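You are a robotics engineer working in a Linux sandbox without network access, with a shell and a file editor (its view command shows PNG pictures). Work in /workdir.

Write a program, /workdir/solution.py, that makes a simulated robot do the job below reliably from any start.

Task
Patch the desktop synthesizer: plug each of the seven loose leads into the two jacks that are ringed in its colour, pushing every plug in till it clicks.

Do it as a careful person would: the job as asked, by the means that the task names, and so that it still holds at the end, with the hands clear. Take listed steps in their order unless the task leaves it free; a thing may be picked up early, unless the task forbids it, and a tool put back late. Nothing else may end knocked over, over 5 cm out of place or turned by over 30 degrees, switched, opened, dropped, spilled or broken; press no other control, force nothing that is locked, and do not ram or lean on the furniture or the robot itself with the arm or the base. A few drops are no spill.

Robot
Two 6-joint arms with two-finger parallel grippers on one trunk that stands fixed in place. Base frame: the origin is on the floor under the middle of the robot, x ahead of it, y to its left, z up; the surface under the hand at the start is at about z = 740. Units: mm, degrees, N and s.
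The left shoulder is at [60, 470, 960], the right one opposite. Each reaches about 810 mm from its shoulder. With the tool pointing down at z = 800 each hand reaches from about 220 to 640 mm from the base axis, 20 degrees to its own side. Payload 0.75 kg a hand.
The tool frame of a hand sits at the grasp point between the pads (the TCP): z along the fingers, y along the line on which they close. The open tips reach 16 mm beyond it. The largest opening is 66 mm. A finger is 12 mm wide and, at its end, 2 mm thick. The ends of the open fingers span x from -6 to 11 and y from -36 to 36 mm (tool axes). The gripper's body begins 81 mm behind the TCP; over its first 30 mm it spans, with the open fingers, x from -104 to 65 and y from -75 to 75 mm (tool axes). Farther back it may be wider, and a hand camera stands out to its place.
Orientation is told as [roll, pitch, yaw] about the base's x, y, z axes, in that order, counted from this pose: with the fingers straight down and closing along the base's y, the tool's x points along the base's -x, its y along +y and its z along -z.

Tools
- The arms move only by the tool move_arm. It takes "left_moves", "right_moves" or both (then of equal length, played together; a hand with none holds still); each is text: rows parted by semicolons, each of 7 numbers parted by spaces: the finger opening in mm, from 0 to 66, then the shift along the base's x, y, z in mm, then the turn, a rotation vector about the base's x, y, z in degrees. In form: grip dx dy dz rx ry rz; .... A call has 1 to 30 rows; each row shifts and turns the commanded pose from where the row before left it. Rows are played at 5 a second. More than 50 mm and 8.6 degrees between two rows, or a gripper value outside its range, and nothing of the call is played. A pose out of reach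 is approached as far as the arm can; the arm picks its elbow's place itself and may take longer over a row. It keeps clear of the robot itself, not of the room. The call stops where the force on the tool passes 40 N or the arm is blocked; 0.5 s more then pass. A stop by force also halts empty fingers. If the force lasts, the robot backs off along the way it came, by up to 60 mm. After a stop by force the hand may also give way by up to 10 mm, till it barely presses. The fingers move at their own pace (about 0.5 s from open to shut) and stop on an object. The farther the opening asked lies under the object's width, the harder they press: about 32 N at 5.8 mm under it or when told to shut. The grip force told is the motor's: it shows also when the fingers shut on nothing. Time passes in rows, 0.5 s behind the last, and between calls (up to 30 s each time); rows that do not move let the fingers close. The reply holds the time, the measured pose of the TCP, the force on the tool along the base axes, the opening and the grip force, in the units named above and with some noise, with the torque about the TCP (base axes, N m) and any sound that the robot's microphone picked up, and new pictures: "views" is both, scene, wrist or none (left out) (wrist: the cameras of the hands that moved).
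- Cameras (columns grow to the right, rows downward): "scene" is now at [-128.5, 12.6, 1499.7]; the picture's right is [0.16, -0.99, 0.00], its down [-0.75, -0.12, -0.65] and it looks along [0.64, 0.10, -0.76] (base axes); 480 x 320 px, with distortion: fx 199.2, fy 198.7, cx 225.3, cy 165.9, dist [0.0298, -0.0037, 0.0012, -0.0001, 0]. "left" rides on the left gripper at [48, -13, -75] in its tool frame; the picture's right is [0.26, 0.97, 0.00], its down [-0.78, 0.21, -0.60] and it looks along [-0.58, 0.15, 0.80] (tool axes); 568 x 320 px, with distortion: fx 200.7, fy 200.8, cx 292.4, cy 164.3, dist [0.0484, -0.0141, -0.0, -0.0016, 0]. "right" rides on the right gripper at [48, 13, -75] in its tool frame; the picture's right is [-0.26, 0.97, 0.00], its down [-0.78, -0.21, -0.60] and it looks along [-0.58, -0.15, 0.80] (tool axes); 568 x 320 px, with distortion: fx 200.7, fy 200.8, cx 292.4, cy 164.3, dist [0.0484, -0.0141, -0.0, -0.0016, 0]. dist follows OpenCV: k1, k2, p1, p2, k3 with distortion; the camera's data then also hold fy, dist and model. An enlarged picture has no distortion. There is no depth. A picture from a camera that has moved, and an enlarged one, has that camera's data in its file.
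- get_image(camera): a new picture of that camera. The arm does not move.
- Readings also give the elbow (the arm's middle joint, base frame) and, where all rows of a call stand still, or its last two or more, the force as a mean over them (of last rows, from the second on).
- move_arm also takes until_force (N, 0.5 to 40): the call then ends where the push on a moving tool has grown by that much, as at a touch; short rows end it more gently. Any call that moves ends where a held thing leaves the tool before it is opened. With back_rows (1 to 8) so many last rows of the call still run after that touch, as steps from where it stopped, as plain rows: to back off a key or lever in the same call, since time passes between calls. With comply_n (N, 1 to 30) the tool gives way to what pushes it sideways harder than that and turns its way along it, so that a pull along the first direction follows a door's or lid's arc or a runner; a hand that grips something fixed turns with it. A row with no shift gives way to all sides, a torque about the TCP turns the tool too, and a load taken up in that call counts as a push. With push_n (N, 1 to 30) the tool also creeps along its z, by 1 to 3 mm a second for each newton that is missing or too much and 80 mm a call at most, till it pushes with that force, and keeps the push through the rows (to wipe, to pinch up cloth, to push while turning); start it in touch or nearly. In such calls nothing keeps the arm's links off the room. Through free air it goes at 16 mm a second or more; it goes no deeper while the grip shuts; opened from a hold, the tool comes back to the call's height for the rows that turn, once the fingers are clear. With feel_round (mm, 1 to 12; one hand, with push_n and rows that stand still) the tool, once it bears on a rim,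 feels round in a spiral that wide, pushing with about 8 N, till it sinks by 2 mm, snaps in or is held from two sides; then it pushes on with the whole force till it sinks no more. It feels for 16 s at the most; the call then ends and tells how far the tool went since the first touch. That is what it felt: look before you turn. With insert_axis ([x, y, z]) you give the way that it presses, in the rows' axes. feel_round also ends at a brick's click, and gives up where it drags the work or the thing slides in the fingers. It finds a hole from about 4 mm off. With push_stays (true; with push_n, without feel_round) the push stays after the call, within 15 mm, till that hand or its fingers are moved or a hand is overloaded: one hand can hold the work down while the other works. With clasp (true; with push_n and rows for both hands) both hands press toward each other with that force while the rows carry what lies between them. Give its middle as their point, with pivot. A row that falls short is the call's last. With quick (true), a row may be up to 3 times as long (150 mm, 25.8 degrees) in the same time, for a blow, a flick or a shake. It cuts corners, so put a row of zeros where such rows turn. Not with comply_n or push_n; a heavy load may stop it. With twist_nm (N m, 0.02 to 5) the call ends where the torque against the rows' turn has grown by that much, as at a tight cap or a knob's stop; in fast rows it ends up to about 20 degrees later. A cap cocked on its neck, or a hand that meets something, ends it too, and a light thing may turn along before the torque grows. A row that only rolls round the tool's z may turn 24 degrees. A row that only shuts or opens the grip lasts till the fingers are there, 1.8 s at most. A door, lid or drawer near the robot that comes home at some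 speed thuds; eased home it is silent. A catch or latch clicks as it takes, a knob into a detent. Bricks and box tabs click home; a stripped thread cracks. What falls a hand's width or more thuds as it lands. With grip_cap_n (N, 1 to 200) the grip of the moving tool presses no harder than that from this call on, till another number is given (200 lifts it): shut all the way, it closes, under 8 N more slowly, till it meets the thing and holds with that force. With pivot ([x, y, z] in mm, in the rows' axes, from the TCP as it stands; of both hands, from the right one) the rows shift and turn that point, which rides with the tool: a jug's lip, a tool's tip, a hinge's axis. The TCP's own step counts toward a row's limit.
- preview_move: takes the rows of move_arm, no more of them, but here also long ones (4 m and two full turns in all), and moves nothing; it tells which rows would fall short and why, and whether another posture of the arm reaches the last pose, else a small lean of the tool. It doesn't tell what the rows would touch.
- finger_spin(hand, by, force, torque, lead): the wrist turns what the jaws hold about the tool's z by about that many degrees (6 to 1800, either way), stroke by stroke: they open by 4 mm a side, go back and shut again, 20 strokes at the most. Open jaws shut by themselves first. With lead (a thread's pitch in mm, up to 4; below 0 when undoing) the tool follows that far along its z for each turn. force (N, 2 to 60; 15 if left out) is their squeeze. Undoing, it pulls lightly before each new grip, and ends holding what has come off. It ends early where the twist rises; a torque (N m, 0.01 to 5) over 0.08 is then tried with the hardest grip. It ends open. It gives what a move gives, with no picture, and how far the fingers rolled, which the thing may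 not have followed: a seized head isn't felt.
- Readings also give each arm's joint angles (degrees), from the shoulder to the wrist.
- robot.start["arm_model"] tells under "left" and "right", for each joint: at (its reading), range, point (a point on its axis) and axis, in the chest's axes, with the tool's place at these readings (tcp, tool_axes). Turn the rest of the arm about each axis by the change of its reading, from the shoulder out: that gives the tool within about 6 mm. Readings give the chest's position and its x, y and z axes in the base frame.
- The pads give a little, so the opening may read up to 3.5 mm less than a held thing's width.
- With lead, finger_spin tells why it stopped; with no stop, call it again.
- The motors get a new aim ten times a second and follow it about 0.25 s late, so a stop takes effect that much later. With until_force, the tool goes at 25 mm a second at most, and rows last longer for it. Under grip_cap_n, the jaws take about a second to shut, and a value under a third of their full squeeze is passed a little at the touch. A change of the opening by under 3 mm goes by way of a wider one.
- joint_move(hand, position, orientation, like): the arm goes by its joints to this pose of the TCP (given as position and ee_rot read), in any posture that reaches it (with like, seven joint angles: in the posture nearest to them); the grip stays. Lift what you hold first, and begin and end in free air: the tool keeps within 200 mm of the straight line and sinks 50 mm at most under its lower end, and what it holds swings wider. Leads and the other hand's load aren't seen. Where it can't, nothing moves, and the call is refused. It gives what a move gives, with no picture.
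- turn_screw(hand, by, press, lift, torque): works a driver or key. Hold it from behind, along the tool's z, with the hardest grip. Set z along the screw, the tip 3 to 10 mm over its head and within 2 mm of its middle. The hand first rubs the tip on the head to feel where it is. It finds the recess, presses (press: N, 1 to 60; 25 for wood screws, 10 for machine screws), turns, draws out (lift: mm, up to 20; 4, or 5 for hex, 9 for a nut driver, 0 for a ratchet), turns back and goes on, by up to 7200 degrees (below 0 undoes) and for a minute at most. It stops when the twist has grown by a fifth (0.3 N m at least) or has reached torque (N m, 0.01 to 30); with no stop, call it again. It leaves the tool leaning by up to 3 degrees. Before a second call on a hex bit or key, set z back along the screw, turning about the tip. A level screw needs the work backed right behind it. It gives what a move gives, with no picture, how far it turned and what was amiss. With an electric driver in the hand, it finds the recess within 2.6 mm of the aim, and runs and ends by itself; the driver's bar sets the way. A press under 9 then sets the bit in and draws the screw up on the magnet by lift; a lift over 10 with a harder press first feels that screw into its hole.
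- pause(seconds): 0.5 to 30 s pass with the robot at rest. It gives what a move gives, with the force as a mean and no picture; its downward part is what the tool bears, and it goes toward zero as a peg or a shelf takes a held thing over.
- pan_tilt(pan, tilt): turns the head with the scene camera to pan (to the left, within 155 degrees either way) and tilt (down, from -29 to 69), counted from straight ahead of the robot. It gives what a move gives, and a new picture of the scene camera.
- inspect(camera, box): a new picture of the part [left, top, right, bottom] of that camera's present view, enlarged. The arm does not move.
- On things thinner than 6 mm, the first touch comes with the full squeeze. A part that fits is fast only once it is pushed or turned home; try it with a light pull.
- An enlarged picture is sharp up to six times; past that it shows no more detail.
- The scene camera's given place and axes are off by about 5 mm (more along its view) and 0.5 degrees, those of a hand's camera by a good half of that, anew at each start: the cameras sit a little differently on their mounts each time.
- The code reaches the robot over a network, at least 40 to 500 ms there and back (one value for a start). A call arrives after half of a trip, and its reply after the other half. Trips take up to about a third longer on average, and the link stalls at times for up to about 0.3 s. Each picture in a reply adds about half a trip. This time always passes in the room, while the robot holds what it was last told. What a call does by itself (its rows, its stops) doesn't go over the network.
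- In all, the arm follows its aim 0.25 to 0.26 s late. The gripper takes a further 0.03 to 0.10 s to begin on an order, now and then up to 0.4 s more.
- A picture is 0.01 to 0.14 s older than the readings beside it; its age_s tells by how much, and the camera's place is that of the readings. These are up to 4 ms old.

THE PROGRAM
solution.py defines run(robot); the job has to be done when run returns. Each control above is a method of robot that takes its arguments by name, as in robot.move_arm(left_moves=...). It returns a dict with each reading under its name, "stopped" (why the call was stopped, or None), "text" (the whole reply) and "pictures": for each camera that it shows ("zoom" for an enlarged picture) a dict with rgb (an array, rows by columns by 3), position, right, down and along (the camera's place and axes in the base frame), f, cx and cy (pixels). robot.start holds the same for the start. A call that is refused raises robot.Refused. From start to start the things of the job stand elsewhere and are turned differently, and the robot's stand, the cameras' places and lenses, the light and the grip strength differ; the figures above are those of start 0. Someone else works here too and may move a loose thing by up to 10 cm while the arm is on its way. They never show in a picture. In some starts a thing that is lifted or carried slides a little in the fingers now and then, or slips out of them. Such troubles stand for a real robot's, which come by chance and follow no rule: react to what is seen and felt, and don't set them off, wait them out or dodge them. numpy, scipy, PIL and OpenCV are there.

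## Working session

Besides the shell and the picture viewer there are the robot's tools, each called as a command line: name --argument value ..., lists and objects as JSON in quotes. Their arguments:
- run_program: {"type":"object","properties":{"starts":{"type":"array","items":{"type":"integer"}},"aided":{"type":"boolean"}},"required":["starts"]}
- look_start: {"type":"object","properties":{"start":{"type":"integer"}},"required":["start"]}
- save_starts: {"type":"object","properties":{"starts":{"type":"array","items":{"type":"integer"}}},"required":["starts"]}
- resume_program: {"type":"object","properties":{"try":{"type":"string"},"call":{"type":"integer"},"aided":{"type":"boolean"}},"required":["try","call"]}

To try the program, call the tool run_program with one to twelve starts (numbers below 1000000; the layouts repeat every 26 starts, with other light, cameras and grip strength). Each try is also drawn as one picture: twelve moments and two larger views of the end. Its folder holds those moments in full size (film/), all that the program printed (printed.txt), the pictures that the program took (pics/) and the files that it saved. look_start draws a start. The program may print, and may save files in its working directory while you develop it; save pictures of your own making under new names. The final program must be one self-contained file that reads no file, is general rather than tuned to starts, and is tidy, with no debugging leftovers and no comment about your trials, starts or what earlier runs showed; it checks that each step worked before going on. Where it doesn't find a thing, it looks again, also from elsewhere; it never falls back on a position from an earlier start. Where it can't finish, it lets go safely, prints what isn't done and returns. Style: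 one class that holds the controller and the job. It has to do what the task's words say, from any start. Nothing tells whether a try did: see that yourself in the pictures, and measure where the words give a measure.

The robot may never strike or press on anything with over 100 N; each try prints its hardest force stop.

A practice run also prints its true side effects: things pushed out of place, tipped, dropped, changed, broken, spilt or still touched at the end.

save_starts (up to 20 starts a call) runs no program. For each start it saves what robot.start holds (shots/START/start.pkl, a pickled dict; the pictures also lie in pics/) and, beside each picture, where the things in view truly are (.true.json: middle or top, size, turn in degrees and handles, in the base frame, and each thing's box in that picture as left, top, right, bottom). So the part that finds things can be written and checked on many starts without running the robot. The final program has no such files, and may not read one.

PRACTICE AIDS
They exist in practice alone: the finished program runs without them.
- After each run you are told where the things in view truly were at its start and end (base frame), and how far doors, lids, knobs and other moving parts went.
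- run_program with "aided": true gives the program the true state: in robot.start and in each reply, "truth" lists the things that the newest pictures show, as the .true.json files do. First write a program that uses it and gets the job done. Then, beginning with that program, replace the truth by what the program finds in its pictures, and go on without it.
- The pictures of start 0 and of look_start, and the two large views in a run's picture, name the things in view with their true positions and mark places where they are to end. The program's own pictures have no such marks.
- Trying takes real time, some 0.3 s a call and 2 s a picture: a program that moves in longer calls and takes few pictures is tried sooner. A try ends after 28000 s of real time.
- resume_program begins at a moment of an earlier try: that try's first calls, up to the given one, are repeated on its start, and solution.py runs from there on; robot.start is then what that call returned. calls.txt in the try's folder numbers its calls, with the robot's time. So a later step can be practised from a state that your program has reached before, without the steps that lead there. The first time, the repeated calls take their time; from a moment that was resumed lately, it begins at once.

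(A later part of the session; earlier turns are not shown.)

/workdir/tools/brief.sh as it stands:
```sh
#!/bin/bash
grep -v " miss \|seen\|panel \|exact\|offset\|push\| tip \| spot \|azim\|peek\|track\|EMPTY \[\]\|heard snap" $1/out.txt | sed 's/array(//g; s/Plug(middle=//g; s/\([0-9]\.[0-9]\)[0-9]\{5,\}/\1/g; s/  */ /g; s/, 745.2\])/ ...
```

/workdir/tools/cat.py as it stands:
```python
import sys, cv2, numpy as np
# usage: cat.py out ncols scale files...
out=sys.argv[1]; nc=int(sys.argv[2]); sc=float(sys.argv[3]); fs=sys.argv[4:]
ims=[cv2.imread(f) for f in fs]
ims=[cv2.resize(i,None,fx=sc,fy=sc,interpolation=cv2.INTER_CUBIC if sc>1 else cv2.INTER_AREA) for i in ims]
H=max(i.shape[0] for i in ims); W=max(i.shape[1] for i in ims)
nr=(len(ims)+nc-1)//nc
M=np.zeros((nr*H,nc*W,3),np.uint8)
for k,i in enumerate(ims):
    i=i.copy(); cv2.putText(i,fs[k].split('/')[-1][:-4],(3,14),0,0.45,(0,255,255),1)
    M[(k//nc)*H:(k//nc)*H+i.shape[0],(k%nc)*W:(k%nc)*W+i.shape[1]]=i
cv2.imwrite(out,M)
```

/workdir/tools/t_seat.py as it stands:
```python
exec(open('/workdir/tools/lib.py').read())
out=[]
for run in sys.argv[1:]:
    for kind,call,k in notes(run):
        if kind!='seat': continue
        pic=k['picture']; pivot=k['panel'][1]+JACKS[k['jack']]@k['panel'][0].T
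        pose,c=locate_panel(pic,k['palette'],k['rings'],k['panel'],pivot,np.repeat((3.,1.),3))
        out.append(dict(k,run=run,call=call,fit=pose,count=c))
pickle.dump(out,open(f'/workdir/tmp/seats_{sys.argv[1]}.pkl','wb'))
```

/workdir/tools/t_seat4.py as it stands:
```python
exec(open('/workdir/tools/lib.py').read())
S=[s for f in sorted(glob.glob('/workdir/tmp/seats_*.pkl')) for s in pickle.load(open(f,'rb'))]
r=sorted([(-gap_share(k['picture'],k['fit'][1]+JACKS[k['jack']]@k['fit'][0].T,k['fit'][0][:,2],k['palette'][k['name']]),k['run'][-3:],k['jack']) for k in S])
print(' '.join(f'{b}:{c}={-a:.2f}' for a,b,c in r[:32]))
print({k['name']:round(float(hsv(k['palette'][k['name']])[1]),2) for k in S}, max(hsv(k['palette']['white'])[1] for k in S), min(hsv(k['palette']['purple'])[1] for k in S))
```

run_program --starts '[152,154,156,161,164,165,166,167,168,170,173,177]'

```text
start 152: the program ran to its end; ended at 961 s after 659 calls; force stops 1, the hardest at 41 N; side effects: none; picture: runs/044_start152/film.png
truly, at the start (base frame, mm): red bay lead middle [382.0, -404.0, 744.0]; red jack plug middle [311.0, -460.0, 745.0], turned 168.0 degrees; red jack plug middle [294.0, -423.0, 745.0], turned -179.0 degrees; yellow bay lead middle [383.0, 381.0, 749.0]; yellow jack plug middle [471.0, 364.0, 745.0], turned -58.0 degrees; yellow jack plug middle [455.0, 328.0, 745.0], turned -55.0 degrees; green bay lead middle [379.0, -167.0, 743.0]; green jack plug middle [298.0, -206.0, 745.0], turned 175.0 degrees; green jack plug middle [289.0, -167.0, 745.0], turned 179.0 degrees; blue bay lead middle [271.0, -46.0, 744.0]; blue jack plug middle [251.0, 42.0, 745.0], turned 52.0 degrees; blue jack plug middle [291.0, 42.0, 745.0], turned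 65.0 degrees; purple bay lead middle [308.0, 282.0, 743.0]; purple jack plug middle [398.0, 276.0, 745.0], turned -39.0 degrees; purple jack plug middle [386.0, 237.0, 745.0], turned -27.0 degrees; orange bay lead middle [363.0, 418.0, 750.0]
truly, at the end (base frame, mm): red bay lead middle [364.0, 134.0, 805.0]; yellow bay lead middle [390.0, 79.0, 808.0]; yellow jack plug middle [403.0, 133.0, 792.0], turned -30.0 degrees; yellow jack plug middle [414.0, 44.0, 792.0], turned -70.0 degrees; green bay lead middle [381.0, 32.0, 825.0]; green jack plug middle [376.0, 9.0, 792.0], turned 50.0 degrees; blue bay lead middle [402.0, 36.0, 804.0]; purple bay lead middle [398.0, -30.0, 804.0]; purple jack plug middle [380.0, -20.0, 794.0], turned -93.0 degrees; purple jack plug middle [425.0, -45.0, 792.0], turned -14.0 degrees; orange bay lead middle [395.0, 45.0, 807.0]; orange jack plug middle [422.0, -15.0, 792.0], turned 178.0 degrees; orange jack plug middle [411.0, 74.0, 792.0], turned -96.0 degrees; white bay lead middle [396.0, -88.0, 808.0]; white jack plug middle [387.0, -80.0, 792.0], turned 85.0 degrees; white jack plug middle [429.0, -75.0, 792.0], turned 78.0 degrees
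All seven leads are plugged in.
 659 == end t=960.1 real=2278 seated=[0, 1, 3, 5, 6, 8, 10, 11, 12, 13, 14, 15, 16, 17]

start 154: the program ran to its end; ended at 1255 s after 862 calls; force stops 0; side effects: none; picture: runs/044_start154/film.png
truly, at the start (base frame, mm): red bay lead middle [473.0, -414.0, 744.0]; red jack plug middle [383.0, -420.0, 745.0], turned 134.0 degrees; red jack plug middle [390.0, -381.0, 745.0], turned 147.0 degrees; yellow bay lead middle [451.0, 386.0, 750.0]; yellow jack plug middle [540.0, 388.0, 745.0], turned -18.0 degrees; green bay lead middle [412.0, -178.0, 750.0]; green jack plug middle [324.0, -195.0, 745.0], turned 145.0 degrees; green jack plug middle [326.0, -155.0, 745.0], turned 146.0 degrees; blue bay lead middle [319.0, -33.0, 744.0]; blue jack plug middle [321.0, 56.0, 745.0], turned 38.0 degrees; blue jack plug middle [360.0, 46.0, 745.0], turned 51.0 degrees; purple bay lead middle [370.0, 269.0, 743.0]; purple jack plug middle [436.0, 329.0, 745.0], turned 7.0 degrees; purple jack plug middle [456.0, 295.0, 745.0], turned 20.0 degrees; orange bay lead middle [299.0, 500.0, 749.0]; orange jack plug middle [385.0, 476.0, 745.0], turned -61.0 degrees
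truly, at the end (base frame, mm): red bay lead middle [465.0, 173.0, 806.0]; red jack plug middle [447.0, 221.0, 792.0], turned 149.0 degrees; yellow bay lead middle [494.0, 155.0, 805.0]; yellow jack plug middle [481.0, 99.0, 792.0], turned -139.0 degrees; green bay lead middle [435.0, 98.0, 820.0]; green jack plug middle [445.0, 191.0, 792.0], turned 38.0 degrees; green jack plug middle [437.0, 72.0, 792.0], turned 96.0 degrees; blue bay lead middle [449.0, 84.0, 807.0]; blue jack plug middle [479.0, 69.0, 792.0], turned -47.0 degrees; blue jack plug middle [441.0, 132.0, 792.0], turned 141.0 degrees; purple bay lead middle [450.0, 31.0, 807.0]; purple jack plug middle [474.0, 9.0, 792.0], turned 16.0 degrees; purple jack plug middle [435.0, 42.0, 792.0], turned -133.0 degrees; orange bay lead middle [492.0, 101.0, 810.0]; orange jack plug middle [477.0, 39.0, 792.0], turned 33.0 degrees; orange jack plug middle [483.0, 129.0, 792.0], turned -45.0 degrees
green lead: the plug has not clicked in
All seven leads are plugged in.
 862 == end t=1251.3 real=2771 seated=[0, 1, 3, 5, 6, 8, 10, 11, 12, 13, 14, 15, 16, 17]

start 156: the program ran to its end; ended at 1529 s after 979 calls; force stops 2, the hardest at 44 N; side effects: none; picture: runs/044_start156/film.png
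truly, at the start (base frame, mm): red bay lead middle [565.0, -430.0, 743.0]; red jack plug middle [489.0, -483.0, 745.0], turned -162.0 degrees; red jack plug middle [479.0, -442.0, 745.0], turned -123.0 degrees; yellow bay lead middle [266.0, 320.0, 727.0]; yellow jack plug middle [347.0, 301.0, 745.0], turned -32.0 degrees; yellow jack plug middle [330.0, 264.0, 745.0], turned 157.0 degrees; green bay lead middle [554.0, -202.0, 743.0]; green jack plug middle [482.0, -256.0, 745.0], turned -172.0 degrees; green jack plug middle [466.0, -219.0, 745.0], turned -166.0 degrees; blue bay lead middle [296.0, -128.0, 744.0]; blue jack plug middle [310.0, -40.0, 745.0], turned 30.0 degrees; blue jack plug middle [347.0, -54.0, 745.0], turned 44.0 degrees; purple bay lead middle [440.0, 190.0, 743.0]; purple jack plug middle [510.0, 245.0, 745.0], turned 2.0 degrees; purple jack plug middle [527.0, 209.0, 745.0], turned 14.0 degrees; orange bay lead middle [300.0, 429.0, 749.0]
truly, at the end (base frame, mm): red bay lead middle [433.0, 93.0, 814.0]; yellow bay lead middle [455.0, 67.0, 810.0]; yellow jack plug middle [464.0, -4.0, 792.0], turned 149.0 degrees; yellow jack plug middle [453.0, 86.0, 792.0], turned -41.0 degrees; green bay lead middle [426.0, -5.0, 831.0]; green jack plug middle [411.0, 80.0, 792.0], turned -60.0 degrees; green jack plug middle [426.0, -39.0, 792.0], turned 69.0 degrees; blue bay lead middle [444.0, 9.0, 805.0]; blue jack plug middle [419.0, 21.0, 792.0], turned -93.0 degrees; blue jack plug middle [467.0, -34.0, 792.0], turned 63.0 degrees; purple bay lead middle [445.0, -87.0, 804.0]; purple jack plug middle [430.0, -68.0, 794.0], turned -84.0 degrees; purple jack plug middle [475.0, -93.0, 792.0], turned -79.0 degrees; orange bay lead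 middle [466.0, 11.0, 810.0]; orange jack plug middle [471.0, -63.0, 792.0], turned 83.0 degrees; orange jack plug middle [460.0, 26.0, 792.0], turned -29.0 degrees
blue lead: the hand is held back
orange lead: stopped in row 3 (left hand): the held thing left the tool; the commanded pose is now the measure
white lead: stopped in row 3 (right hand): the force on the tool passed its limit at 44 N (the readings are fr
All seven leads are plugged in.
 979 == end t=1526.5 real=3108 seated=[0, 1, 3, 5, 6, 8, 10, 11, 12, 13, 14, 15, 16, 17]

start 161: the program ran to its end; ended at 995 s after 737 calls; force stops 0; side effects: none; picture: runs/044_start161/film.png
truly, at the start (base frame, mm): red bay lead middle [388.0, -447.0, 744.0]; red jack plug middle [312.0, -495.0, 745.0], turned 162.0 degrees; red jack plug middle [299.0, -457.0, 745.0], turned 176.0 degrees; yellow bay lead middle [404.0, 297.0, 751.0]; yellow jack plug middle [486.0, 332.0, 745.0], turned -22.0 degrees; yellow jack plug middle [492.0, 293.0, 745.0], turned -41.0 degrees; green bay lead middle [485.0, -210.0, 750.0]; green jack plug middle [415.0, -266.0, 745.0], turned 173.0 degrees; green jack plug middle [398.0, -230.0, 745.0], turned 174.0 degrees; blue bay lead middle [296.0, -73.0, 744.0]; blue jack plug middle [256.0, 7.0, 745.0], turned 66.0 degrees; blue jack plug middle [295.0, 17.0, 745.0], turned 79.0 degrees; purple bay lead middle [263.0, 182.0, 743.0]; purple jack plug middle [347.0, 213.0, 745.0], turned -6.0 degrees; purple jack plug middle [353.0, 174.0, 745.0], turned 4.0 degrees; orange bay lead middle [338.0, 253.0, 748.0]
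truly, at the end (base frame, mm): red bay lead middle [384.0, 46.0, 806.0]; yellow bay lead middle [399.0, 23.0, 804.0]; yellow jack plug middle [410.0, -16.0, 792.0], turned 44.0 degrees; yellow jack plug middle [415.0, 73.0, 792.0], turned 121.0 degrees; green bay lead middle [368.0, 23.0, 810.0]; green jack plug middle [367.0, -44.0, 792.0], turned 43.0 degrees; green jack plug middle [373.0, 76.0, 792.0], turned 30.0 degrees; blue bay lead middle [404.0, 6.0, 806.0]; purple bay lead middle [389.0, -93.0, 804.0]; purple jack plug middle [365.0, -74.0, 792.0], turned -60.0 degrees; purple jack plug middle [405.0, -106.0, 792.0], turned -55.0 degrees; orange bay lead middle [395.0, -18.0, 807.0]; orange jack plug middle [412.0, 14.0, 792.0], turned -67.0 degrees; orange jack plug middle [407.0, -76.0, 792.0], turned -134.0 degrees; white bay lead middle [376.0, -117.0, 806.0]; white jack plug middle [362.0, -134.0, 792.0], turned -132.0 degrees
All seven leads are plugged in.
 737 == end t=993.6 real=2201 seated=[0, 1, 3, 5, 6, 8, 10, 11, 12, 13, 14, 15, 16, 17]

start 164: the program ran to its end; ended at 2332 s after 1797 calls; force stops 8, the hardest at 53 N; side effects: none; picture: runs/044_start164/film.png
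truly, at the start (base frame, mm): red bay lead middle [413.0, -497.0, 744.0]; red jack plug middle [335.0, -543.0, 745.0], turned -176.0 degrees; red jack plug middle [324.0, -505.0, 745.0], turned -175.0 degrees; yellow bay lead middle [360.0, 229.0, 750.0]; yellow jack plug middle [447.0, 249.0, 745.0], turned -33.0 degrees; yellow jack plug middle [447.0, 209.0, 745.0], turned -31.0 degrees; green bay lead middle [451.0, -319.0, 750.0]; green jack plug middle [364.0, -296.0, 745.0], turned 119.0 degrees; green jack plug middle [384.0, -261.0, 745.0], turned 120.0 degrees; blue bay lead middle [335.0, -202.0, 744.0]; blue jack plug middle [309.0, -116.0, 745.0], turned 56.0 degrees; blue jack plug middle [349.0, -113.0, 745.0], turned 70.0 degrees; purple bay lead middle [260.0, 59.0, 725.0]; purple jack plug middle [341.0, 72.0, 745.0], turned 172.0 degrees; purple jack plug middle [340.0, 32.0, 745.0], turned -179.0 degrees; orange bay lead middle [289.0, 272.0, 749.0]
truly, at the end (base frame, mm): red bay lead middle [405.0, -130.0, 804.0]; red jack plug middle [402.0, -105.0, 792.0], turned 110.0 degrees; red jack plug middle [439.0, -168.0, 792.0], turned 33.0 degrees; yellow bay lead middle [448.0, -162.0, 814.0]; yellow jack plug middle [434.0, -228.0, 792.0], turned 79.0 degrees; yellow jack plug middle [441.0, -138.0, 792.0], turned -135.0 degrees; green bay lead middle [402.0, -179.0, 811.0]; green jack plug middle [390.0, -255.0, 792.0], turned -152.0 degrees; blue bay lead middle [345.0, -292.0, 771.0]; blue jack plug middle [432.0, -258.0, 793.0], turned -28.0 degrees; blue jack plug middle [271.0, -293.0, 680.0], turned 123.0 degrees; purple bay lead middle [417.0, -301.0, 809.0]; purple jack plug middle [428.0, -317.0, 792.0], turned -136.0 degrees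; purple jack plug middle [388.0, -285.0, 792.0], turned 20.0 degrees; orange bay lead middle [423.0, -232.0, 818.0]; orange jack plug middle [430.0, -288.0, 794.0], turned -3.0 degrees
blue lead: the fingers do not hold the plug
blue lead: the fingers do not hold the plug
blue lead: the fingers do not hold the plug
blue lead: stopped in row 4 (right hand): the force on the tool passed its limit at 40 N (the readings are fro
blue lead: the hand is held back
blue lead: the plug does not show clearly
purple lead: the rings do not show clearly
purple lead: the rings do not show clearly
purple lead: the plug is not where it was seen
white lead: the fingers do not hold the plug
green lead: the fingers do not hold the plug
green lead: the hand is held back
blue lead: the rings do not show clearly
blue lead: the rings do not show clearly
blue lead: the rings do not show clearly
blue lead: the rings do not show clearly
blue lead: the rings do not show clearly
blue lead: the rings do not show clearly
Not fully plugged in: blue
1797 == end t=2329.7 real=4353 seated=[0, 1, 5, 6, 8, 10, 11, 12, 13, 14, 15, 16, 17]

start 165: the program ran to its end; ended at 934 s after 668 calls; force stops 0; side effects: none; picture: runs/044_start165/film.png
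truly, at the start (base frame, mm): red bay lead middle [554.0, -432.0, 743.0]; red jack plug middle [471.0, -469.0, 745.0], turned -164.0 degrees; red jack plug middle [464.0, -429.0, 745.0], turned -179.0 degrees; yellow bay lead middle [442.0, 265.0, 750.0]; yellow jack plug middle [523.0, 302.0, 745.0], turned 6.0 degrees; green bay lead middle [534.0, -297.0, 743.0]; green jack plug middle [444.0, -304.0, 745.0], turned 87.0 degrees; green jack plug middle [454.0, -247.0, 745.0], turned 75.0 degrees; blue bay lead middle [305.0, 25.0, 744.0]; blue jack plug middle [316.0, 114.0, 745.0], turned 32.0 degrees; blue jack plug middle [354.0, 100.0, 745.0], turned 45.0 degrees; purple bay lead middle [254.0, 196.0, 711.0]; purple jack plug middle [325.0, 207.0, 745.0], turned 175.0 degrees; purple jack plug middle [322.0, 167.0, 745.0], turned 176.0 degrees; orange bay lead middle [414.0, 388.0, 751.0]; white bay lead middle [426.0, -305.0, 743.0]
truly, at the end (base frame, mm): red bay lead middle [459.0, 65.0, 816.0]; yellow bay lead middle [486.0, 41.0, 808.0]; yellow jack plug middle [472.0, -21.0, 792.0], turned -120.0 degrees; green bay lead middle [423.0, 17.0, 804.0]; green jack plug middle [428.0, -47.0, 792.0], turned 12.0 degrees; green jack plug middle [439.0, 73.0, 792.0], turned 28.0 degrees; blue bay lead middle [424.0, -28.0, 801.0]; blue jack plug middle [469.0, -51.0, 792.0], turned -82.0 degrees; blue jack plug middle [433.0, 13.0, 792.0], turned 136.0 degrees; purple bay lead middle [443.0, -98.0, 814.0]; purple jack plug middle [464.0, -111.0, 792.0], turned 164.0 degrees; purple jack plug middle [425.0, -77.0, 792.0], turned -19.0 degrees; orange bay lead middle [487.0, -27.0, 807.0]; orange jack plug middle [467.0, -81.0, 792.0], turned -6.0 degrees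; white bay lead middle [441.0, -147.0, 805.0]; white jack plug middle [419.0, -137.0, 792.0], turned 70.0 degrees
All seven leads are plugged in.
 668 == end t=932.8 real=2197 seated=[0, 1, 3, 5, 6, 8, 10, 11, 12, 13, 14, 15, 16, 17]

start 166: the program ran to its end; ended at 1142 s after 777 calls; force stops 1, the hardest at 43 N; side effects: none; picture: runs/044_start166/film.png
truly, at the start (base frame, mm): red bay lead middle [442.0, -350.0, 744.0]; red jack plug middle [359.0, -385.0, 745.0], turned 153.0 degrees; red jack plug middle [352.0, -345.0, 745.0], turned 166.0 degrees; yellow bay lead middle [449.0, 321.0, 743.0]; yellow jack plug middle [536.0, 346.0, 745.0], turned -15.0 degrees; yellow jack plug middle [537.0, 306.0, 745.0], turned -19.0 degrees; green bay lead middle [541.0, -158.0, 750.0]; green jack plug middle [455.0, -135.0, 745.0], turned 147.0 degrees; blue bay lead middle [340.0, 37.0, 744.0]; blue jack plug middle [313.0, 123.0, 745.0], turned 57.0 degrees; blue jack plug middle [353.0, 126.0, 745.0], turned 71.0 degrees; purple bay lead middle [376.0, 383.0, 743.0]; purple jack plug middle [463.0, 374.0, 745.0], turned -44.0 degrees; purple jack plug middle [450.0, 326.0, 745.0], turned 155.0 degrees; orange bay lead middle [366.0, 507.0, 751.0]; orange jack plug middle [454.0, 510.0, 745.0], turned -37.0 degrees
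truly, at the end (base frame, mm): red bay lead middle [430.0, 213.0, 807.0]; yellow bay lead middle [449.0, 167.0, 823.0]; yellow jack plug middle [449.0, 112.0, 792.0], turned 39.0 degrees; yellow jack plug middle [450.0, 202.0, 792.0], turned -49.0 degrees; green bay lead middle [411.0, 149.0, 813.0]; green jack plug middle [406.0, 83.0, 792.0], turned -133.0 degrees; blue bay lead middle [453.0, 112.0, 806.0]; blue jack plug middle [448.0, 82.0, 792.0], turned 49.0 degrees; purple bay lead middle [418.0, 29.0, 808.0]; purple jack plug middle [448.0, 22.0, 792.0], turned 10.0 degrees; purple jack plug middle [406.0, 53.0, 792.0], turned -157.0 degrees; orange bay lead middle [440.0, 119.0, 814.0]; orange jack plug middle [448.0, 52.0, 792.0], turned 81.0 degrees; orange jack plug middle [449.0, 142.0, 792.0], turned -58.0 degrees; white bay lead middle [418.0, -9.0, 809.0]; white jack plug middle [447.0, -8.0, 792.0], turned 16.0 degrees
All seven leads are plugged in.
 777 == end t=1140.1 real=2470 seated=[0, 1, 3, 5, 6, 8, 10, 11, 12, 13, 14, 15, 16, 17]

start 167: the program ran to its end; ended at 1061 s after 719 calls; force stops 1, the hardest at 40 N; side effects: none; picture: runs/044_start167/film.png
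truly, at the start (base frame, mm): red bay lead middle [461.0, -419.0, 743.0]; red jack plug middle [381.0, -458.0, 745.0], turned 165.0 degrees; red jack plug middle [371.0, -419.0, 745.0], turned 178.0 degrees; yellow bay lead middle [389.0, 345.0, 750.0]; yellow jack plug middle [477.0, 359.0, 745.0], turned -39.0 degrees; yellow jack plug middle [475.0, 320.0, 745.0], turned -35.0 degrees; green bay lead middle [529.0, -207.0, 743.0]; green jack plug middle [447.0, -243.0, 745.0], turned 164.0 degrees; green jack plug middle [439.0, -204.0, 745.0], turned 168.0 degrees; blue bay lead middle [255.0, -79.0, 744.0]; blue jack plug middle [267.0, 10.0, 745.0], turned 32.0 degrees; blue jack plug middle [305.0, -4.0, 745.0], turned 45.0 degrees; purple jack plug middle [273.0, 231.0, 745.0], turned 171.0 degrees; purple jack plug middle [267.0, 192.0, 745.0], turned 173.0 degrees; orange bay lead middle [406.0, 373.0, 748.0]; orange jack plug middle [466.0, 439.0, 745.0], turned 0.0 degrees
truly, at the end (base frame, mm): red bay lead middle [397.0, 108.0, 801.0]; yellow bay lead middle [416.0, 72.0, 802.0]; yellow jack plug middle [435.0, 32.0, 792.0], turned 89.0 degrees; yellow jack plug middle [429.0, 122.0, 792.0], turned -19.0 degrees; green bay lead middle [395.0, 24.0, 821.0]; green jack plug middle [387.0, 118.0, 792.0], turned 68.0 degrees; green jack plug middle [395.0, -1.0, 792.0], turned -9.0 degrees; blue bay lead middle [427.0, 23.0, 803.0]; blue jack plug middle [437.0, 2.0, 792.0], turned 35.0 degrees; purple bay lead middle [428.0, -54.0, 817.0]; purple jack plug middle [441.0, -58.0, 792.0], turned -121.0 degrees; purple jack plug middle [397.0, -31.0, 792.0], turned -53.0 degrees; orange bay lead middle [425.0, 35.0, 806.0]; orange jack plug middle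 [439.0, -28.0, 792.0], turned 51.0 degrees; orange jack plug middle [433.0, 62.0, 792.0], turned -64.0 degrees; white bay lead middle [428.0, -103.0, 806.0]
All seven leads are plugged in.
 719 == end t=1059.5 real=2374 seated=[0, 1, 3, 5, 6, 8, 10, 11, 12, 13, 14, 15, 16, 17]

start 168: the program ran to its end; ended at 1183 s after 794 calls; force stops 3, the hardest at 54 N; side effects: none; picture: runs/044_start168/film.png
truly, at the start (base frame, mm): red bay lead middle [448.0, -502.0, 744.0]; red jack plug middle [360.0, -518.0, 745.0], turned 141.0 degrees; red jack plug middle [362.0, -478.0, 745.0], turned 154.0 degrees; yellow bay lead middle [405.0, 321.0, 743.0]; green bay lead middle [435.0, -225.0, 750.0]; green jack plug middle [349.0, -250.0, 745.0], turned 150.0 degrees; green jack plug middle [347.0, -210.0, 745.0], turned 151.0 degrees; blue bay lead middle [264.0, -108.0, 744.0]; blue jack plug middle [293.0, -23.0, 745.0], turned 59.0 degrees; purple bay lead middle [266.0, 204.0, 743.0]; purple jack plug middle [353.0, 222.0, 745.0], turned -16.0 degrees; purple jack plug middle [353.0, 182.0, 745.0], turned -6.0 degrees; orange bay lead middle [291.0, 370.0, 750.0]; orange jack plug middle [381.0, 375.0, 745.0], turned -48.0 degrees; orange jack plug middle [373.0, 336.0, 746.0], turned -109.0 degrees; white bay lead middle [415.0, -405.0, 743.0]
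truly, at the end (base frame, mm): red bay lead middle [419.0, 82.0, 805.0]; yellow bay lead middle [421.0, 43.0, 810.0]; yellow jack plug middle [423.0, -17.0, 792.0], turned 55.0 degrees; green bay lead middle [384.0, 4.0, 809.0]; green jack plug middle [397.0, 78.0, 792.0], turned 176.0 degrees; green jack plug middle [377.0, -40.0, 792.0], turned 7.0 degrees; blue bay lead middle [408.0, -32.0, 802.0]; blue jack plug middle [419.0, -47.0, 792.0], turned 20.0 degrees; purple bay lead middle [388.0, -80.0, 809.0]; purple jack plug middle [372.0, -69.0, 792.0], turned -111.0 degrees; purple jack plug middle [409.0, -106.0, 792.0], turned -43.0 degrees; orange bay lead middle [424.0, -45.0, 807.0]; orange jack plug middle [428.0, 13.0, 792.0], turned -46.0 degrees; orange jack plug middle [414.0, -76.0, 794.0], turned -157.0 degrees; white bay lead middle [381.0, -136.0, 808.0]; white jack plug middle [404.0, -135.0, 792.0], turned 49.0 degrees
white lead: stopped in row 8 (right hand): the held thing left the tool; the commanded pose is now the measure
red lead: the hand is held back
green lead: the plug has not clicked in
All seven leads are plugged in.
 794 == end t=1182.9 real=2541 seated=[0, 1, 3, 5, 6, 8, 10, 11, 12, 13, 14, 15, 16, 17]

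start 170: the program ran to its end; ended at 918 s after 645 calls; force stops 1, the hardest at 40 N; side effects: none; picture: runs/044_start170/film.png
truly, at the start (base frame, mm): red bay lead middle [522.0, -568.0, 744.0]; red jack plug middle [452.0, -625.0, 745.0], turned 169.0 degrees; red jack plug middle [434.0, -589.0, 745.0], turned -177.0 degrees; yellow bay lead middle [504.0, 116.0, 750.0]; yellow jack plug middle [576.0, 170.0, 745.0], turned -8.0 degrees; yellow jack plug middle [591.0, 133.0, 745.0], turned -7.0 degrees; green bay lead middle [458.0, -387.0, 750.0]; green jack plug middle [373.0, -417.0, 745.0], turned 154.0 degrees; green jack plug middle [369.0, -377.0, 745.0], turned 155.0 degrees; blue bay lead middle [377.0, -110.0, 744.0]; blue jack plug middle [352.0, -24.0, 745.0], turned 56.0 degrees; blue jack plug middle [392.0, -21.0, 745.0], turned 69.0 degrees; purple bay lead middle [315.0, 96.0, 728.0]; purple jack plug middle [398.0, 91.0, 745.0], turned 3.0 degrees; purple jack plug middle [388.0, 52.0, 745.0], turned 165.0 degrees; orange bay lead middle [336.0, 256.0, 748.0]
truly, at the end (base frame, mm): red bay lead middle [502.0, -42.0, 815.0]; red jack plug middle [515.0, -52.0, 792.0], turned 28.0 degrees; yellow bay lead middle [523.0, -52.0, 808.0]; yellow jack plug middle [524.0, -111.0, 791.0], turned 78.0 degrees; yellow jack plug middle [511.0, -22.0, 792.0], turned -34.0 degrees; green bay lead middle [489.0, -119.0, 818.0]; green jack plug middle [486.0, -147.0, 792.0], turned 46.0 degrees; blue bay lead middle [504.0, -133.0, 806.0]; blue jack plug middle [478.0, -87.0, 792.0], turned 69.0 degrees; blue jack plug middle [528.0, -140.0, 794.0], turned 27.0 degrees; purple bay lead middle [496.0, -188.0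, 807.0]; purple jack plug middle [491.0, -176.0, 792.0], turned 111.0 degrees; purple jack plug middle [537.0, -200.0, 792.0], turned 82.0 degrees; orange bay lead middle [522.0, -101.0, 814.0]; orange jack plug middle [532.0, -171.0, 792.0], turned 147.0 degrees; orange jack plug middle [519.0, -81.0, 792.0], turned -59.0 degrees
All seven leads are plugged in.
 645 == end t=918.0 real=2087 seated=[0, 1, 3, 5, 6, 8, 10, 11, 12, 13, 14, 15, 16, 17]

start 173: the program ran to its end; ended at 1089 s after 707 calls; force stops 0; side effects: none; picture: runs/044_start173/film.png
truly, at the start (base frame, mm): red bay lead middle [520.0, -485.0, 744.0]; red jack plug middle [430.0, -484.0, 745.0], turned 129.0 degrees; red jack plug middle [439.0, -445.0, 745.0], turned 143.0 degrees; yellow bay lead middle [356.0, 272.0, 750.0]; yellow jack plug middle [442.0, 294.0, 745.0], turned -31.0 degrees; yellow jack plug middle [444.0, 254.0, 745.0], turned -170.0 degrees; green bay lead middle [553.0, -299.0, 745.0]; green jack plug middle [468.0, -270.0, 745.0], turned 105.0 degrees; green jack plug middle [489.0, -235.0, 745.0], turned 114.0 degrees; blue bay lead middle [384.0, -125.0, 744.0]; blue jack plug middle [353.0, -41.0, 745.0], turned 60.0 degrees; blue jack plug middle [392.0, -35.0, 745.0], turned 74.0 degrees; purple bay lead middle [470.0, 232.0, 743.0]; purple jack plug middle [559.0, 228.0, 745.0], turned -27.0 degrees; purple jack plug middle [549.0, 189.0, 745.0], turned -19.0 degrees; orange bay lead middle [481.0, 367.0, 751.0]
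truly, at the end (base frame, mm): red bay lead middle [504.0, 96.0, 806.0]; yellow bay lead middle [503.0, 43.0, 803.0]; yellow jack plug middle [515.0, -3.0, 792.0], turned 100.0 degrees; yellow jack plug middle [525.0, 87.0, 792.0], turned 39.0 degrees; green bay lead middle [473.0, -3.0, 821.0]; green jack plug middle [483.0, 91.0, 792.0], turned 123.0 degrees; green jack plug middle [470.0, -28.0, 792.0], turned -16.0 degrees; blue bay lead middle [517.0, -2.0, 810.0]; blue jack plug middle [512.0, -32.0, 792.0], turned 99.0 degrees; blue jack plug middle [476.0, 32.0, 792.0], turned 52.0 degrees; purple bay lead middle [489.0, -70.0, 806.0]; purple jack plug middle [467.0, -58.0, 792.0], turned -40.0 degrees; purple jack plug middle [505.0, -92.0, 792.0], turned -131.0 degrees; orange bay lead middle [516.0, -28.0, 811.0]; orange jack plug middle [508.0, -62.0, 792.0], turned -57.0 degrees; orange jack plug middle [518.0, 27.0, 792.0], turned -113.0 degrees
yellow lead: the fingers do not hold the plug
green lead: the plug does not show clearly
All seven leads are plugged in.
 707 == end t=1088.4 real=2339 seated=[0, 1, 3, 5, 6, 8, 10, 11, 12, 13, 14, 15, 16, 17]

start 177: the program ran to its end; ended at 1136 s after 862 calls; force stops 2, the hardest at 46 N; side effects: none; picture: runs/044_start177/film.png
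truly, at the start (base frame, mm): red bay lead middle [484.0, -495.0, 744.0]; red jack plug middle [394.0, -488.0, 745.0], turned 126.0 degrees; red jack plug middle [406.0, -450.0, 745.0], turned 139.0 degrees; yellow bay lead middle [444.0, 185.0, 749.0]; yellow jack plug middle [526.0, 224.0, 745.0], turned -24.0 degrees; yellow jack plug middle [534.0, 185.0, 745.0], turned -20.0 degrees; green bay lead middle [425.0, -297.0, 750.0]; green jack plug middle [336.0, -310.0, 745.0], turned 142.0 degrees; green jack plug middle [340.0, -270.0, 745.0], turned 144.0 degrees; blue bay lead middle [333.0, -48.0, 744.0]; blue jack plug middle [321.0, 41.0, 745.0], turned 47.0 degrees; blue jack plug middle [360.0, 38.0, 745.0], turned 61.0 degrees; purple bay lead middle [363.0, 205.0, 743.0]; purple jack plug middle [451.0, 221.0, 745.0], turned -25.0 degrees; purple jack plug middle [450.0, 193.0, 745.0], turned -7.0 degrees; orange bay lead middle [454.0, 270.0, 744.0]
truly, at the end (base frame, mm): red bay lead middle [424.0, 10.0, 804.0]; yellow bay lead middle [464.0, -9.0, 803.0]; yellow jack plug middle [458.0, 27.0, 794.0], turned -53.0 degrees; yellow jack plug middle [463.0, -63.0, 792.0], turned -98.0 degrees; green bay lead middle [425.0, -73.0, 816.0]; green jack plug middle [423.0, -96.0, 792.0], turned 78.0 degrees; blue bay lead middle [457.0, -67.0, 811.0]; blue jack plug middle [465.0, -93.0, 792.0], turned 22.0 degrees; blue jack plug middle [420.0, -40.0, 793.0], turned -6.0 degrees; purple bay lead middle [441.0, -121.0, 810.0]; purple jack plug middle [425.0, -125.0, 792.0], turned -70.0 degrees; purple jack plug middle [469.0, -153.0, 792.0], turned 38.0 degrees; orange bay lead middle [457.0, -54.0, 816.0]; orange jack plug middle [467.0, -123.0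, 792.0], turned -83.0 degrees; white bay lead middle [464.0, -207.0, 799.0]; white jack plug middle [428.0, -185.0, 791.0], turned 115.0 degrees
orange lead: stopped in row 3 (right hand): the force on the tool passed its limit at 46 N (the readings are f
All seven leads are plugged in.
 862 == end t=1135.5 real=2597 seated=[0, 1, 3, 5, 6, 8, 10, 11, 12, 13, 14, 15, 16, 17]
```

```bash
cd /workdir; mkdir -p tmp/old; mv tmp/seats_041* tmp/old/; (python3 tools/t_seat.py 044_start152 044_start154 044_start156 044_start161 & python3 tools/t_seat.py 044_start164 044_start165 044_start166 044_start167 & python3 tools/t_seat.py 044_start168 044_start170 044_start173 044_start177; wait); python3 tools/t_seat4.py; for r in runs/044_*; do echo $r MISS $(grep -c MISS $r/out.txt) JAM $(grep -c JAM $r/out.txt) SEATED $(grep -c SEATED $r/out.txt); done; grep -h swept runs/044_*/out.txt | head -12
```

```text
156:12=1.00 177:10=1.00 177:12=0.87 167:11=0.79 152:6=0.68 154:10=0.62 156:6=0.61 166:8=0.60 165:12=0.39 168:15=0.17 161:5=0.10 170:14=0.07 168:8=0.05 173:8=0.03 164:8=0.02 173:17=0.02 177:8=0.02 154:17=0.01 164:16=0.01 152:5=0.01 165:17=0.01 170:1=0.01 166:17=0.01 165:14=0.00 152:0=0.00 152:1=0.00 152:3=0.00 152:8=0.00 152:10=0.00 152:11=0.00 152:12=0.00 152:13=0.00
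{'blue': 0.67, 'orange': 0.81, 'purple': 0.59, 'yellow': 0.78, 'white': 0.14, 'red': 0.73, 'green': 0.63} 0.2555885 0.4852852
runs/044_start152 MISS 0 JAM 0 SEATED 14
runs/044_start154 MISS 6 JAM 0 SEATED 14
runs/044_start156 MISS 4 JAM 0 SEATED 15
runs/044_start161 MISS 1 JAM 0 SEATED 14
runs/044_start164 MISS 1 JAM 0 SEATED 16
runs/044_start165 MISS 0 JAM 0 SEATED 14
runs/044_start166 MISS 1 JAM 1 SEATED 14
runs/044_start167 MISS 0 JAM 0 SEATED 14
runs/044_start168 MISS 6 JAM 0 SEATED 14
runs/044_start170 MISS 0 JAM 0 SEATED 14
runs/044_start173 MISS 0 JAM 0 SEATED 14
runs/044_start177 MISS 5 JAM 1 SEATED 14
  52    swept [-2.3 10.8  2.5] [-0.5 12.9  0.6] [8.5, -6.6, -3.8]
  95    swept [-10.1   4.3   2.5] [-10.3   5.9   2.4] [-2.2, 7.7, 1.3]
 145    swept [-2.3 10.8  2.5] [-3.7 12.4  0.5] [7.4, -5.6, -3.4]
 188    swept [-9.8 -5.   2.5] [-10.7  -3.8   0.7] [4.8, 7.8, -5.3]
 239    swept [-1.3 10.9  2.5] [-0.4 12.7  0.6] [7.7, -8.7, -4.3]
 301    swept [ -2.5 -10.7   2.5] [ -3.1 -10.7   1.4] [-6.5, -5.7, 2.2]
 335    swept [-10.3   3.8   2.5] [-10.7   4.7   3.5] [-3.1, 6.0, 1.6]
 368    swept [-10.7  -2.7   2.5] [-8.7 -2.   0.9] [-4.6, 11.3, 3.5]
 420    swept [ -2.5 -10.7   2.5] [ -2.3 -11.5   0.2] [-6.3, -3.6, 1.5]
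 454    swept [-10.2  -4.1   2.5] [-13.   -3.9  -0.2] [1.4, 5.5, -5.8]
 504    swept [-8.5 -7.   2.5] [-10.7  -4.4  -0. ] [6.7, 18.1, -2.7]
 555    swept [-10.9   1.5   2.5] [-9.7  1.5  1.2] [-2.8, 6.8, 3.3]
```

```bash
cd /workdir; tools/brief.sh runs/044_start164 210 | head -70
```

```text
 19 == blue t=5.0
 26 PLAN 2.55 right (309,-126)@90 [ 40 180 0 0] jack 14 | pick 0.3 trail 2.1 seat [0.2 0.3]
 42 swept [-10.5 -3.4 2.5] [-12.7 -0.1 -0.3] [5.6, 8.7, -4.5]
 51 MISS slide -0.92 at [ 1 0.8 -0 ] next [-0.9 -0.7 0 ]
 64 SEATED blue 14 misses 1
 66 == blue t=76.2
 72 PLAN 4.55 right (368,-105)@130 [ 0 180 -12 -12] jack 3 via (331,-30)@105 [ 0 180 0 0] | pick 2.3 travel 0.0 lay 0.0 turn 0.0 bare 0.1 move 0.6 pass 2.6 seat 1.0
blue lead: the fingers do not hold the plug
 84 == blue t=99.6
 134 PLAN 8.6 right None [ 40 180 0 0] jack None via (297,-349)@-95 [ 40 180 0 0] HANG | None
blue lead: the fingers do not hold the plug
 144 == blue t=150.6
 188 PLAN 12.63 right None [ 40 180 0 0] jack None via (298,-349)@-95 [ 40 180 0 0] HANG | None
blue lead: the fingers do not hold the plug
 198 == blue t=198.7
 242 PLAN 16.58 right None [ 40 180 0 0] jack None via (298,-349)@-95 [ 40 180 0 0] HANG | None
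 243 heard thud joint_move
 248 STOP  4 (right hand):  at 40 N (the reading
blue lead:  4 (right hand):  at 40 N 
 250 == blue t=244.4
 294 PLAN 20.63 right None [ 40 180 0 0] jack None via (298,-349)@-95 [ 40 180 0 0] HANG | None
 300 TEXT time: 285.1 | left_position: [358.8, 469.8, 1033.9] | left_ee_rot: [-0.1, -8.9, 0.0] | left_ft_force: [3.2, -0.6, 0.3] | left_wrist_torque: [-0.01, 0.06, 0.07] | left_finger_gap: 66.0 | left_grip_forc
 303 == blue t=291.6
 309 PLAN 9.61 right (386,-462)@150 [-35 0 0 0] jack None via (308,-224)@85 [-35 0 0 0] | pick 3.4 travel 0.3 lay 0.0 turn 0.3 bare 0.3 move 2.7 pass 2.5 seat 1.0
 324 == blue t=319.7
 330 PLAN 1.92 right (295,-239)@70 [ 40 180 0 24] jack 3 | pick 1.0 trail 0.0 seat [1 1.2]
blue lead: the plug does not show clearly
 339 == purple t=338.6
 346 PLAN 6.07 right (338,27)@0 [ 0 180 0 0] jack 16 via (292,-424)@-95 [ 0 180 0 0] HANG | pick 0.2 travel 0.1 lay 0.1 turn 0.1 bare 1.0 move 4.1 pass 1.7 seat 0.2
 358 MATE [ 5 28 0] 0.68
 360 LAID [ 313 -146.6 746.8] 85.45
 365 EDGE 272.0 454 1004
 368 MATE [-1 16 0] 0.68
 370 LAID [ 313 -146.6 746.8] 85.45
 373 STOP  2 (right hand):  at 40 N (the reading
 375 EDGE 272.0 62 804
 378 MATE [ 0 -15 0] 0.68
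 380 LAID [ 313 -146.6 746.8] 85.45
 385 EDGE 272.0 0 593
 386 STOP  2 (right hand):  at 53 N (the reading
purple lead: the rings do not show clearly
 399 MATE [2 1 0] 0.67
 401 LAID [ 317.3 -141.8 751.1] 85.45
 406 EDGE 272.0 37 819
 409 MATE [ 3 13 0] 0.68
 411 LAID [ 317.3 -141.8 751.1] 85.45
 416 EDGE 272.0 43 554
 419 MATE [ 6 18 0] 0.67
 421 LAID [ 317.3 -141.8 751.1] 85.45
 426 EDGE 272.0 48 210
 429 == purple t=517.2
 436 PLAN 5.87 right (291,-415)@-110 [ 40 180 0 12] jack 16 | pick 1.7 trail 4.0 seat [0.2 0.4]
purple lead: the rings do not show clearly
 455 == purple t=551.8
 483 PLAN 9.14 right (329,-433)@-90 [ 0 180 0 0] jack 6 via (296,-374)@-95 [ 0 180 0 0] HANG | pick 3.0 travel 0.0 lay 0.0 turn 0.0 bare 0.9 move 3.6 pass 2.6 seat 1.1
 489 == purple t=585.4
 496 PLAN 8.43 right (298,-414)@-90 [ 40 180 0 0] jack 16 | pick 2.9 trail 5.1 seat [0.4 0.5]
 512 swept [-9.1 6.2 2.5] [-9.5 7.1 1.1] [6.0, 5.8, -5.5]
 525 SEATED purple 16 misses 0
 527 == purple t=637.0
 533 PLAN 3.64 right None [ 40 180 0 0] jack None via (292,-424)@-95 [ 40 180 0 0] HANG | None
 541 pull 12 [1.3 0.9 2.3] [-4.4, -0.2, -15.2]
 542 heard pop
 542 pull 17 [13.9 7.2 22.9] [-2.2, -0.7, -5.7]
 548 MATE [14 -4 0] 0.67
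 550 LAID [ 313.5 -149.5 745.3] 85.44
 555 EDGE 272.0 14 825
 558 == purple t=690.3
 565 PLAN 0.37 right (306,-147)@90 [ 40 180 0 0] jack 16 | pick 0.2 trail 0.0 seat [0.1 0.4]
 581 swept [-7.4 -8.2 2.5] [-9.7 -8 -0 ] [-7.3, -0.2, 5.0]
```

```bash
cd /workdir; cd runs/044_start164; ls | tr '\n' ' ' | cut -c1-900; echo; sed -n '/^  66 ==/,/^ 144 ==/p' out.txt | cut -c1-200 | grep -v "seen\|miss \[" 
```

```text
calls.txt film film.png m0365.jpg m0375.jpg m0385.jpg m0406.jpg m0416.jpg m0426.jpg m0555.jpg m0667.jpg m0696.jpg m0796.jpg m1032.jpg m1041.jpg m1050.jpg m1223.jpg m1284.jpg m1293.jpg m1302.jpg m1406.jpg notes.pkl out.txt pics printed.txt s0025.jpg s0072.jpg s0096.jpg s0112.jpg s0119.jpg s0126.jpg s0133.jpg s0150.jpg s0166.jpg s0173.jpg s0180.jpg s0187.jpg s0204.jpg s0220.jpg s0227.jpg s0234.jpg s0241.jpg s0256.jpg s0272.jpg s0279.jpg s0286.jpg s0293.jpg s0309.jpg s0330.jpg s0345.jpg s0435.jpg s0461.jpg s0468.jpg s0475.jpg s0482.jpg s0495.jpg s0533.jpg s0564.jpg s0601.jpg s0646.jpg s0676.jpg s0729.jpg s0776.jpg s0829.jpg s0875.jpg s0899.jpg s0938.jpg s0965.jpg s1012.jpg s1083.jpg s1130.jpg s1159.jpg s1176.jpg s1183.jpg s1190.jpg s1197.jpg s1204.jpg s1257.jpg s1263.jpg s1311.jpg s1348.jpg s1364.jpg s1371.jpg s1378.jpg s1385.jpg s1415.jpg s1452.jpg s1497.jpg s1503.jpg s1519.jpg s1526.jpg s

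  66 == blue t=76.2 real=162 seated=[14]
  72   track [ 0. -0. -0.] [-0.  0. -0.] 615
  72   EMPTY []
  72  PLAN 4.55 right (368,-105)@130 [  0. 180. -12. -12.] jack 3 via (331,-30)@105 [  0. 180.   0.   0.]  | pick 2.3 travel 0.0 lay 0.0 turn 0.0 bare 0.1 move 0.6 pass 2.6 seat 1.0
  76    spot [372.  -96.8 744.9] 133.48 pitch -6.03 agree 0.89 mount [-0.8  0.8  3.9]
  79    spot [368.3 -97.9 742.1] 133.2 pitch -0.02 agree 0.94 mount [-0.7  0.8  3.7]
  79    exact [ 3.2 -0.7  6.9] pitch 17.07 count 76
  79    offset [-1.2  9.7  3.8]
  81    gap 23.3
blue lead: the fingers do not hold the plug
  84 == blue t=99.6 real=207 seated=[14]
  90   track [-7.5  2.   0. ] [-0.  0. -1.] 0
  96   track [ -44.9 -169.     0. ] [ -0.    0.  -12.9] 523
  96   EMPTY []
 134  PLAN 8.6 right None [ 40. 180.   0.   0.] jack None via (297,-349)@-95 [ 40. 180.   0.   0.] HANG | None
 137    panel right [ 4.  12.4  1.1] [-3.4 -1.2  6.3] count 210
 137    tip [-35.1 -14.8  53.8] slant 3.62
 139    panel right [-2.5  1.8 -1. ] [-3.3 -1.   6.5] count 326
 139    tip [-12.9  -5.4  17.5] slant 0.38
blue lead: the fingers do not hold the plug
 144 == blue t=150.6 real=364 seated=[14]
```

View /workdir/runs/044_start164/film.png

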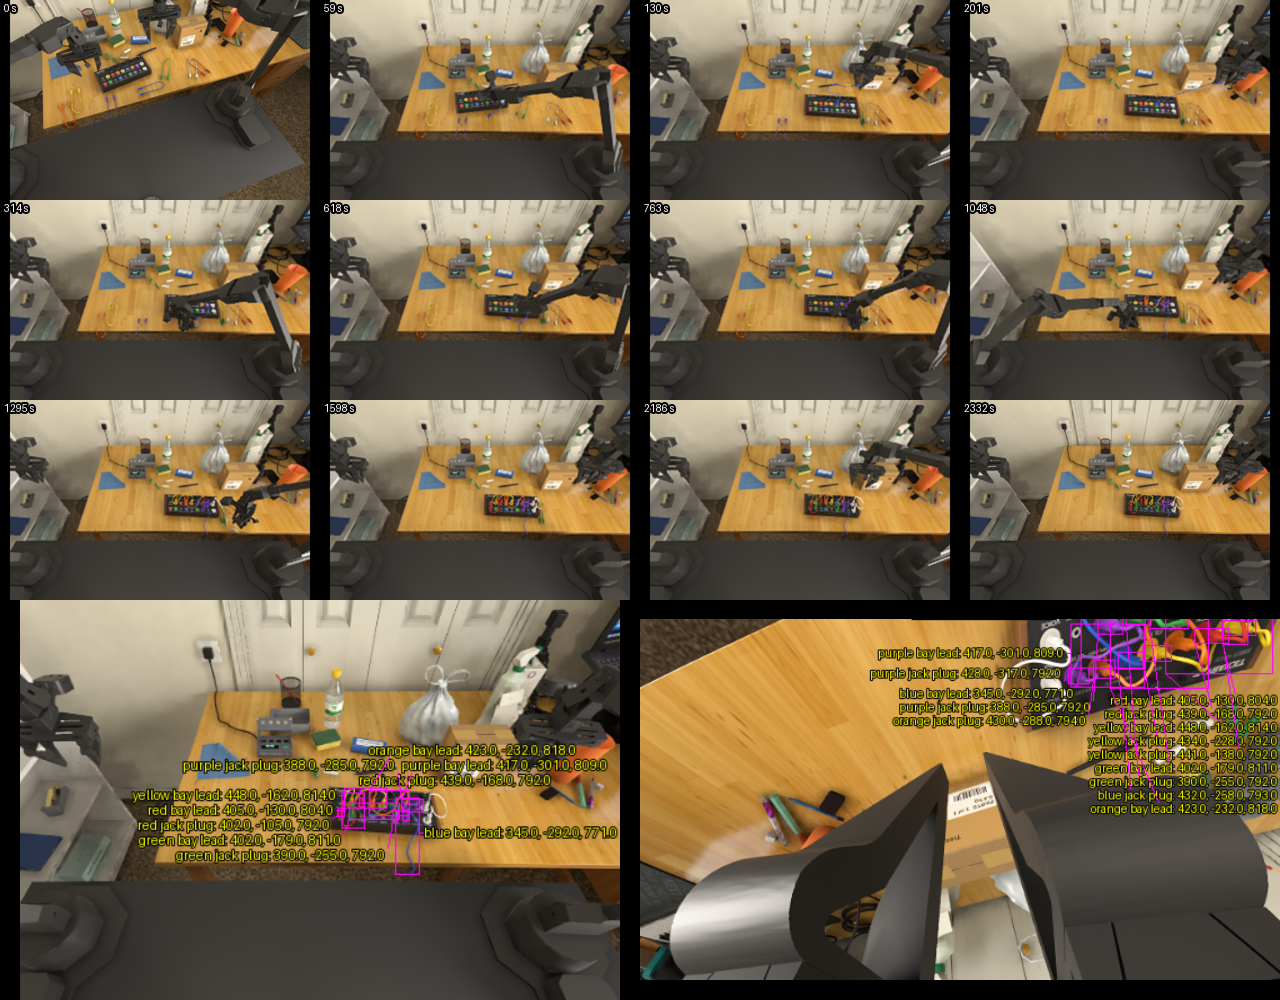

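```bash
cd /workdir; cd runs/044_start164; ls v00[6-9]* v01[34]*; python3 ../../tools/cat.py /workdir/tmp/a.png 2 1 v0076.jpg v0079.jpg s0072.jpg s0096.jpg v0137.jpg v0139.jpg; sed -n '80,85p;138,144p' calls.txt | cut -c1-260
```

```text
v0076.jpg
v0079.jpg
v0137.jpg
v0139.jpg
80 92.0 s move_arm
81 93.8 s move_arm
82 94.9 s move_arm
83 97.2 s move_arm
84 99.6 s joint_move
85 99.8 s inspect
138 140.6 s move_arm
139 140.8 s inspect
140 142.7 s move_arm
141 143.8 s move_arm
142 145.0 s move_arm
143 147.1 s move_arm
144 150.6 s joint_move
```

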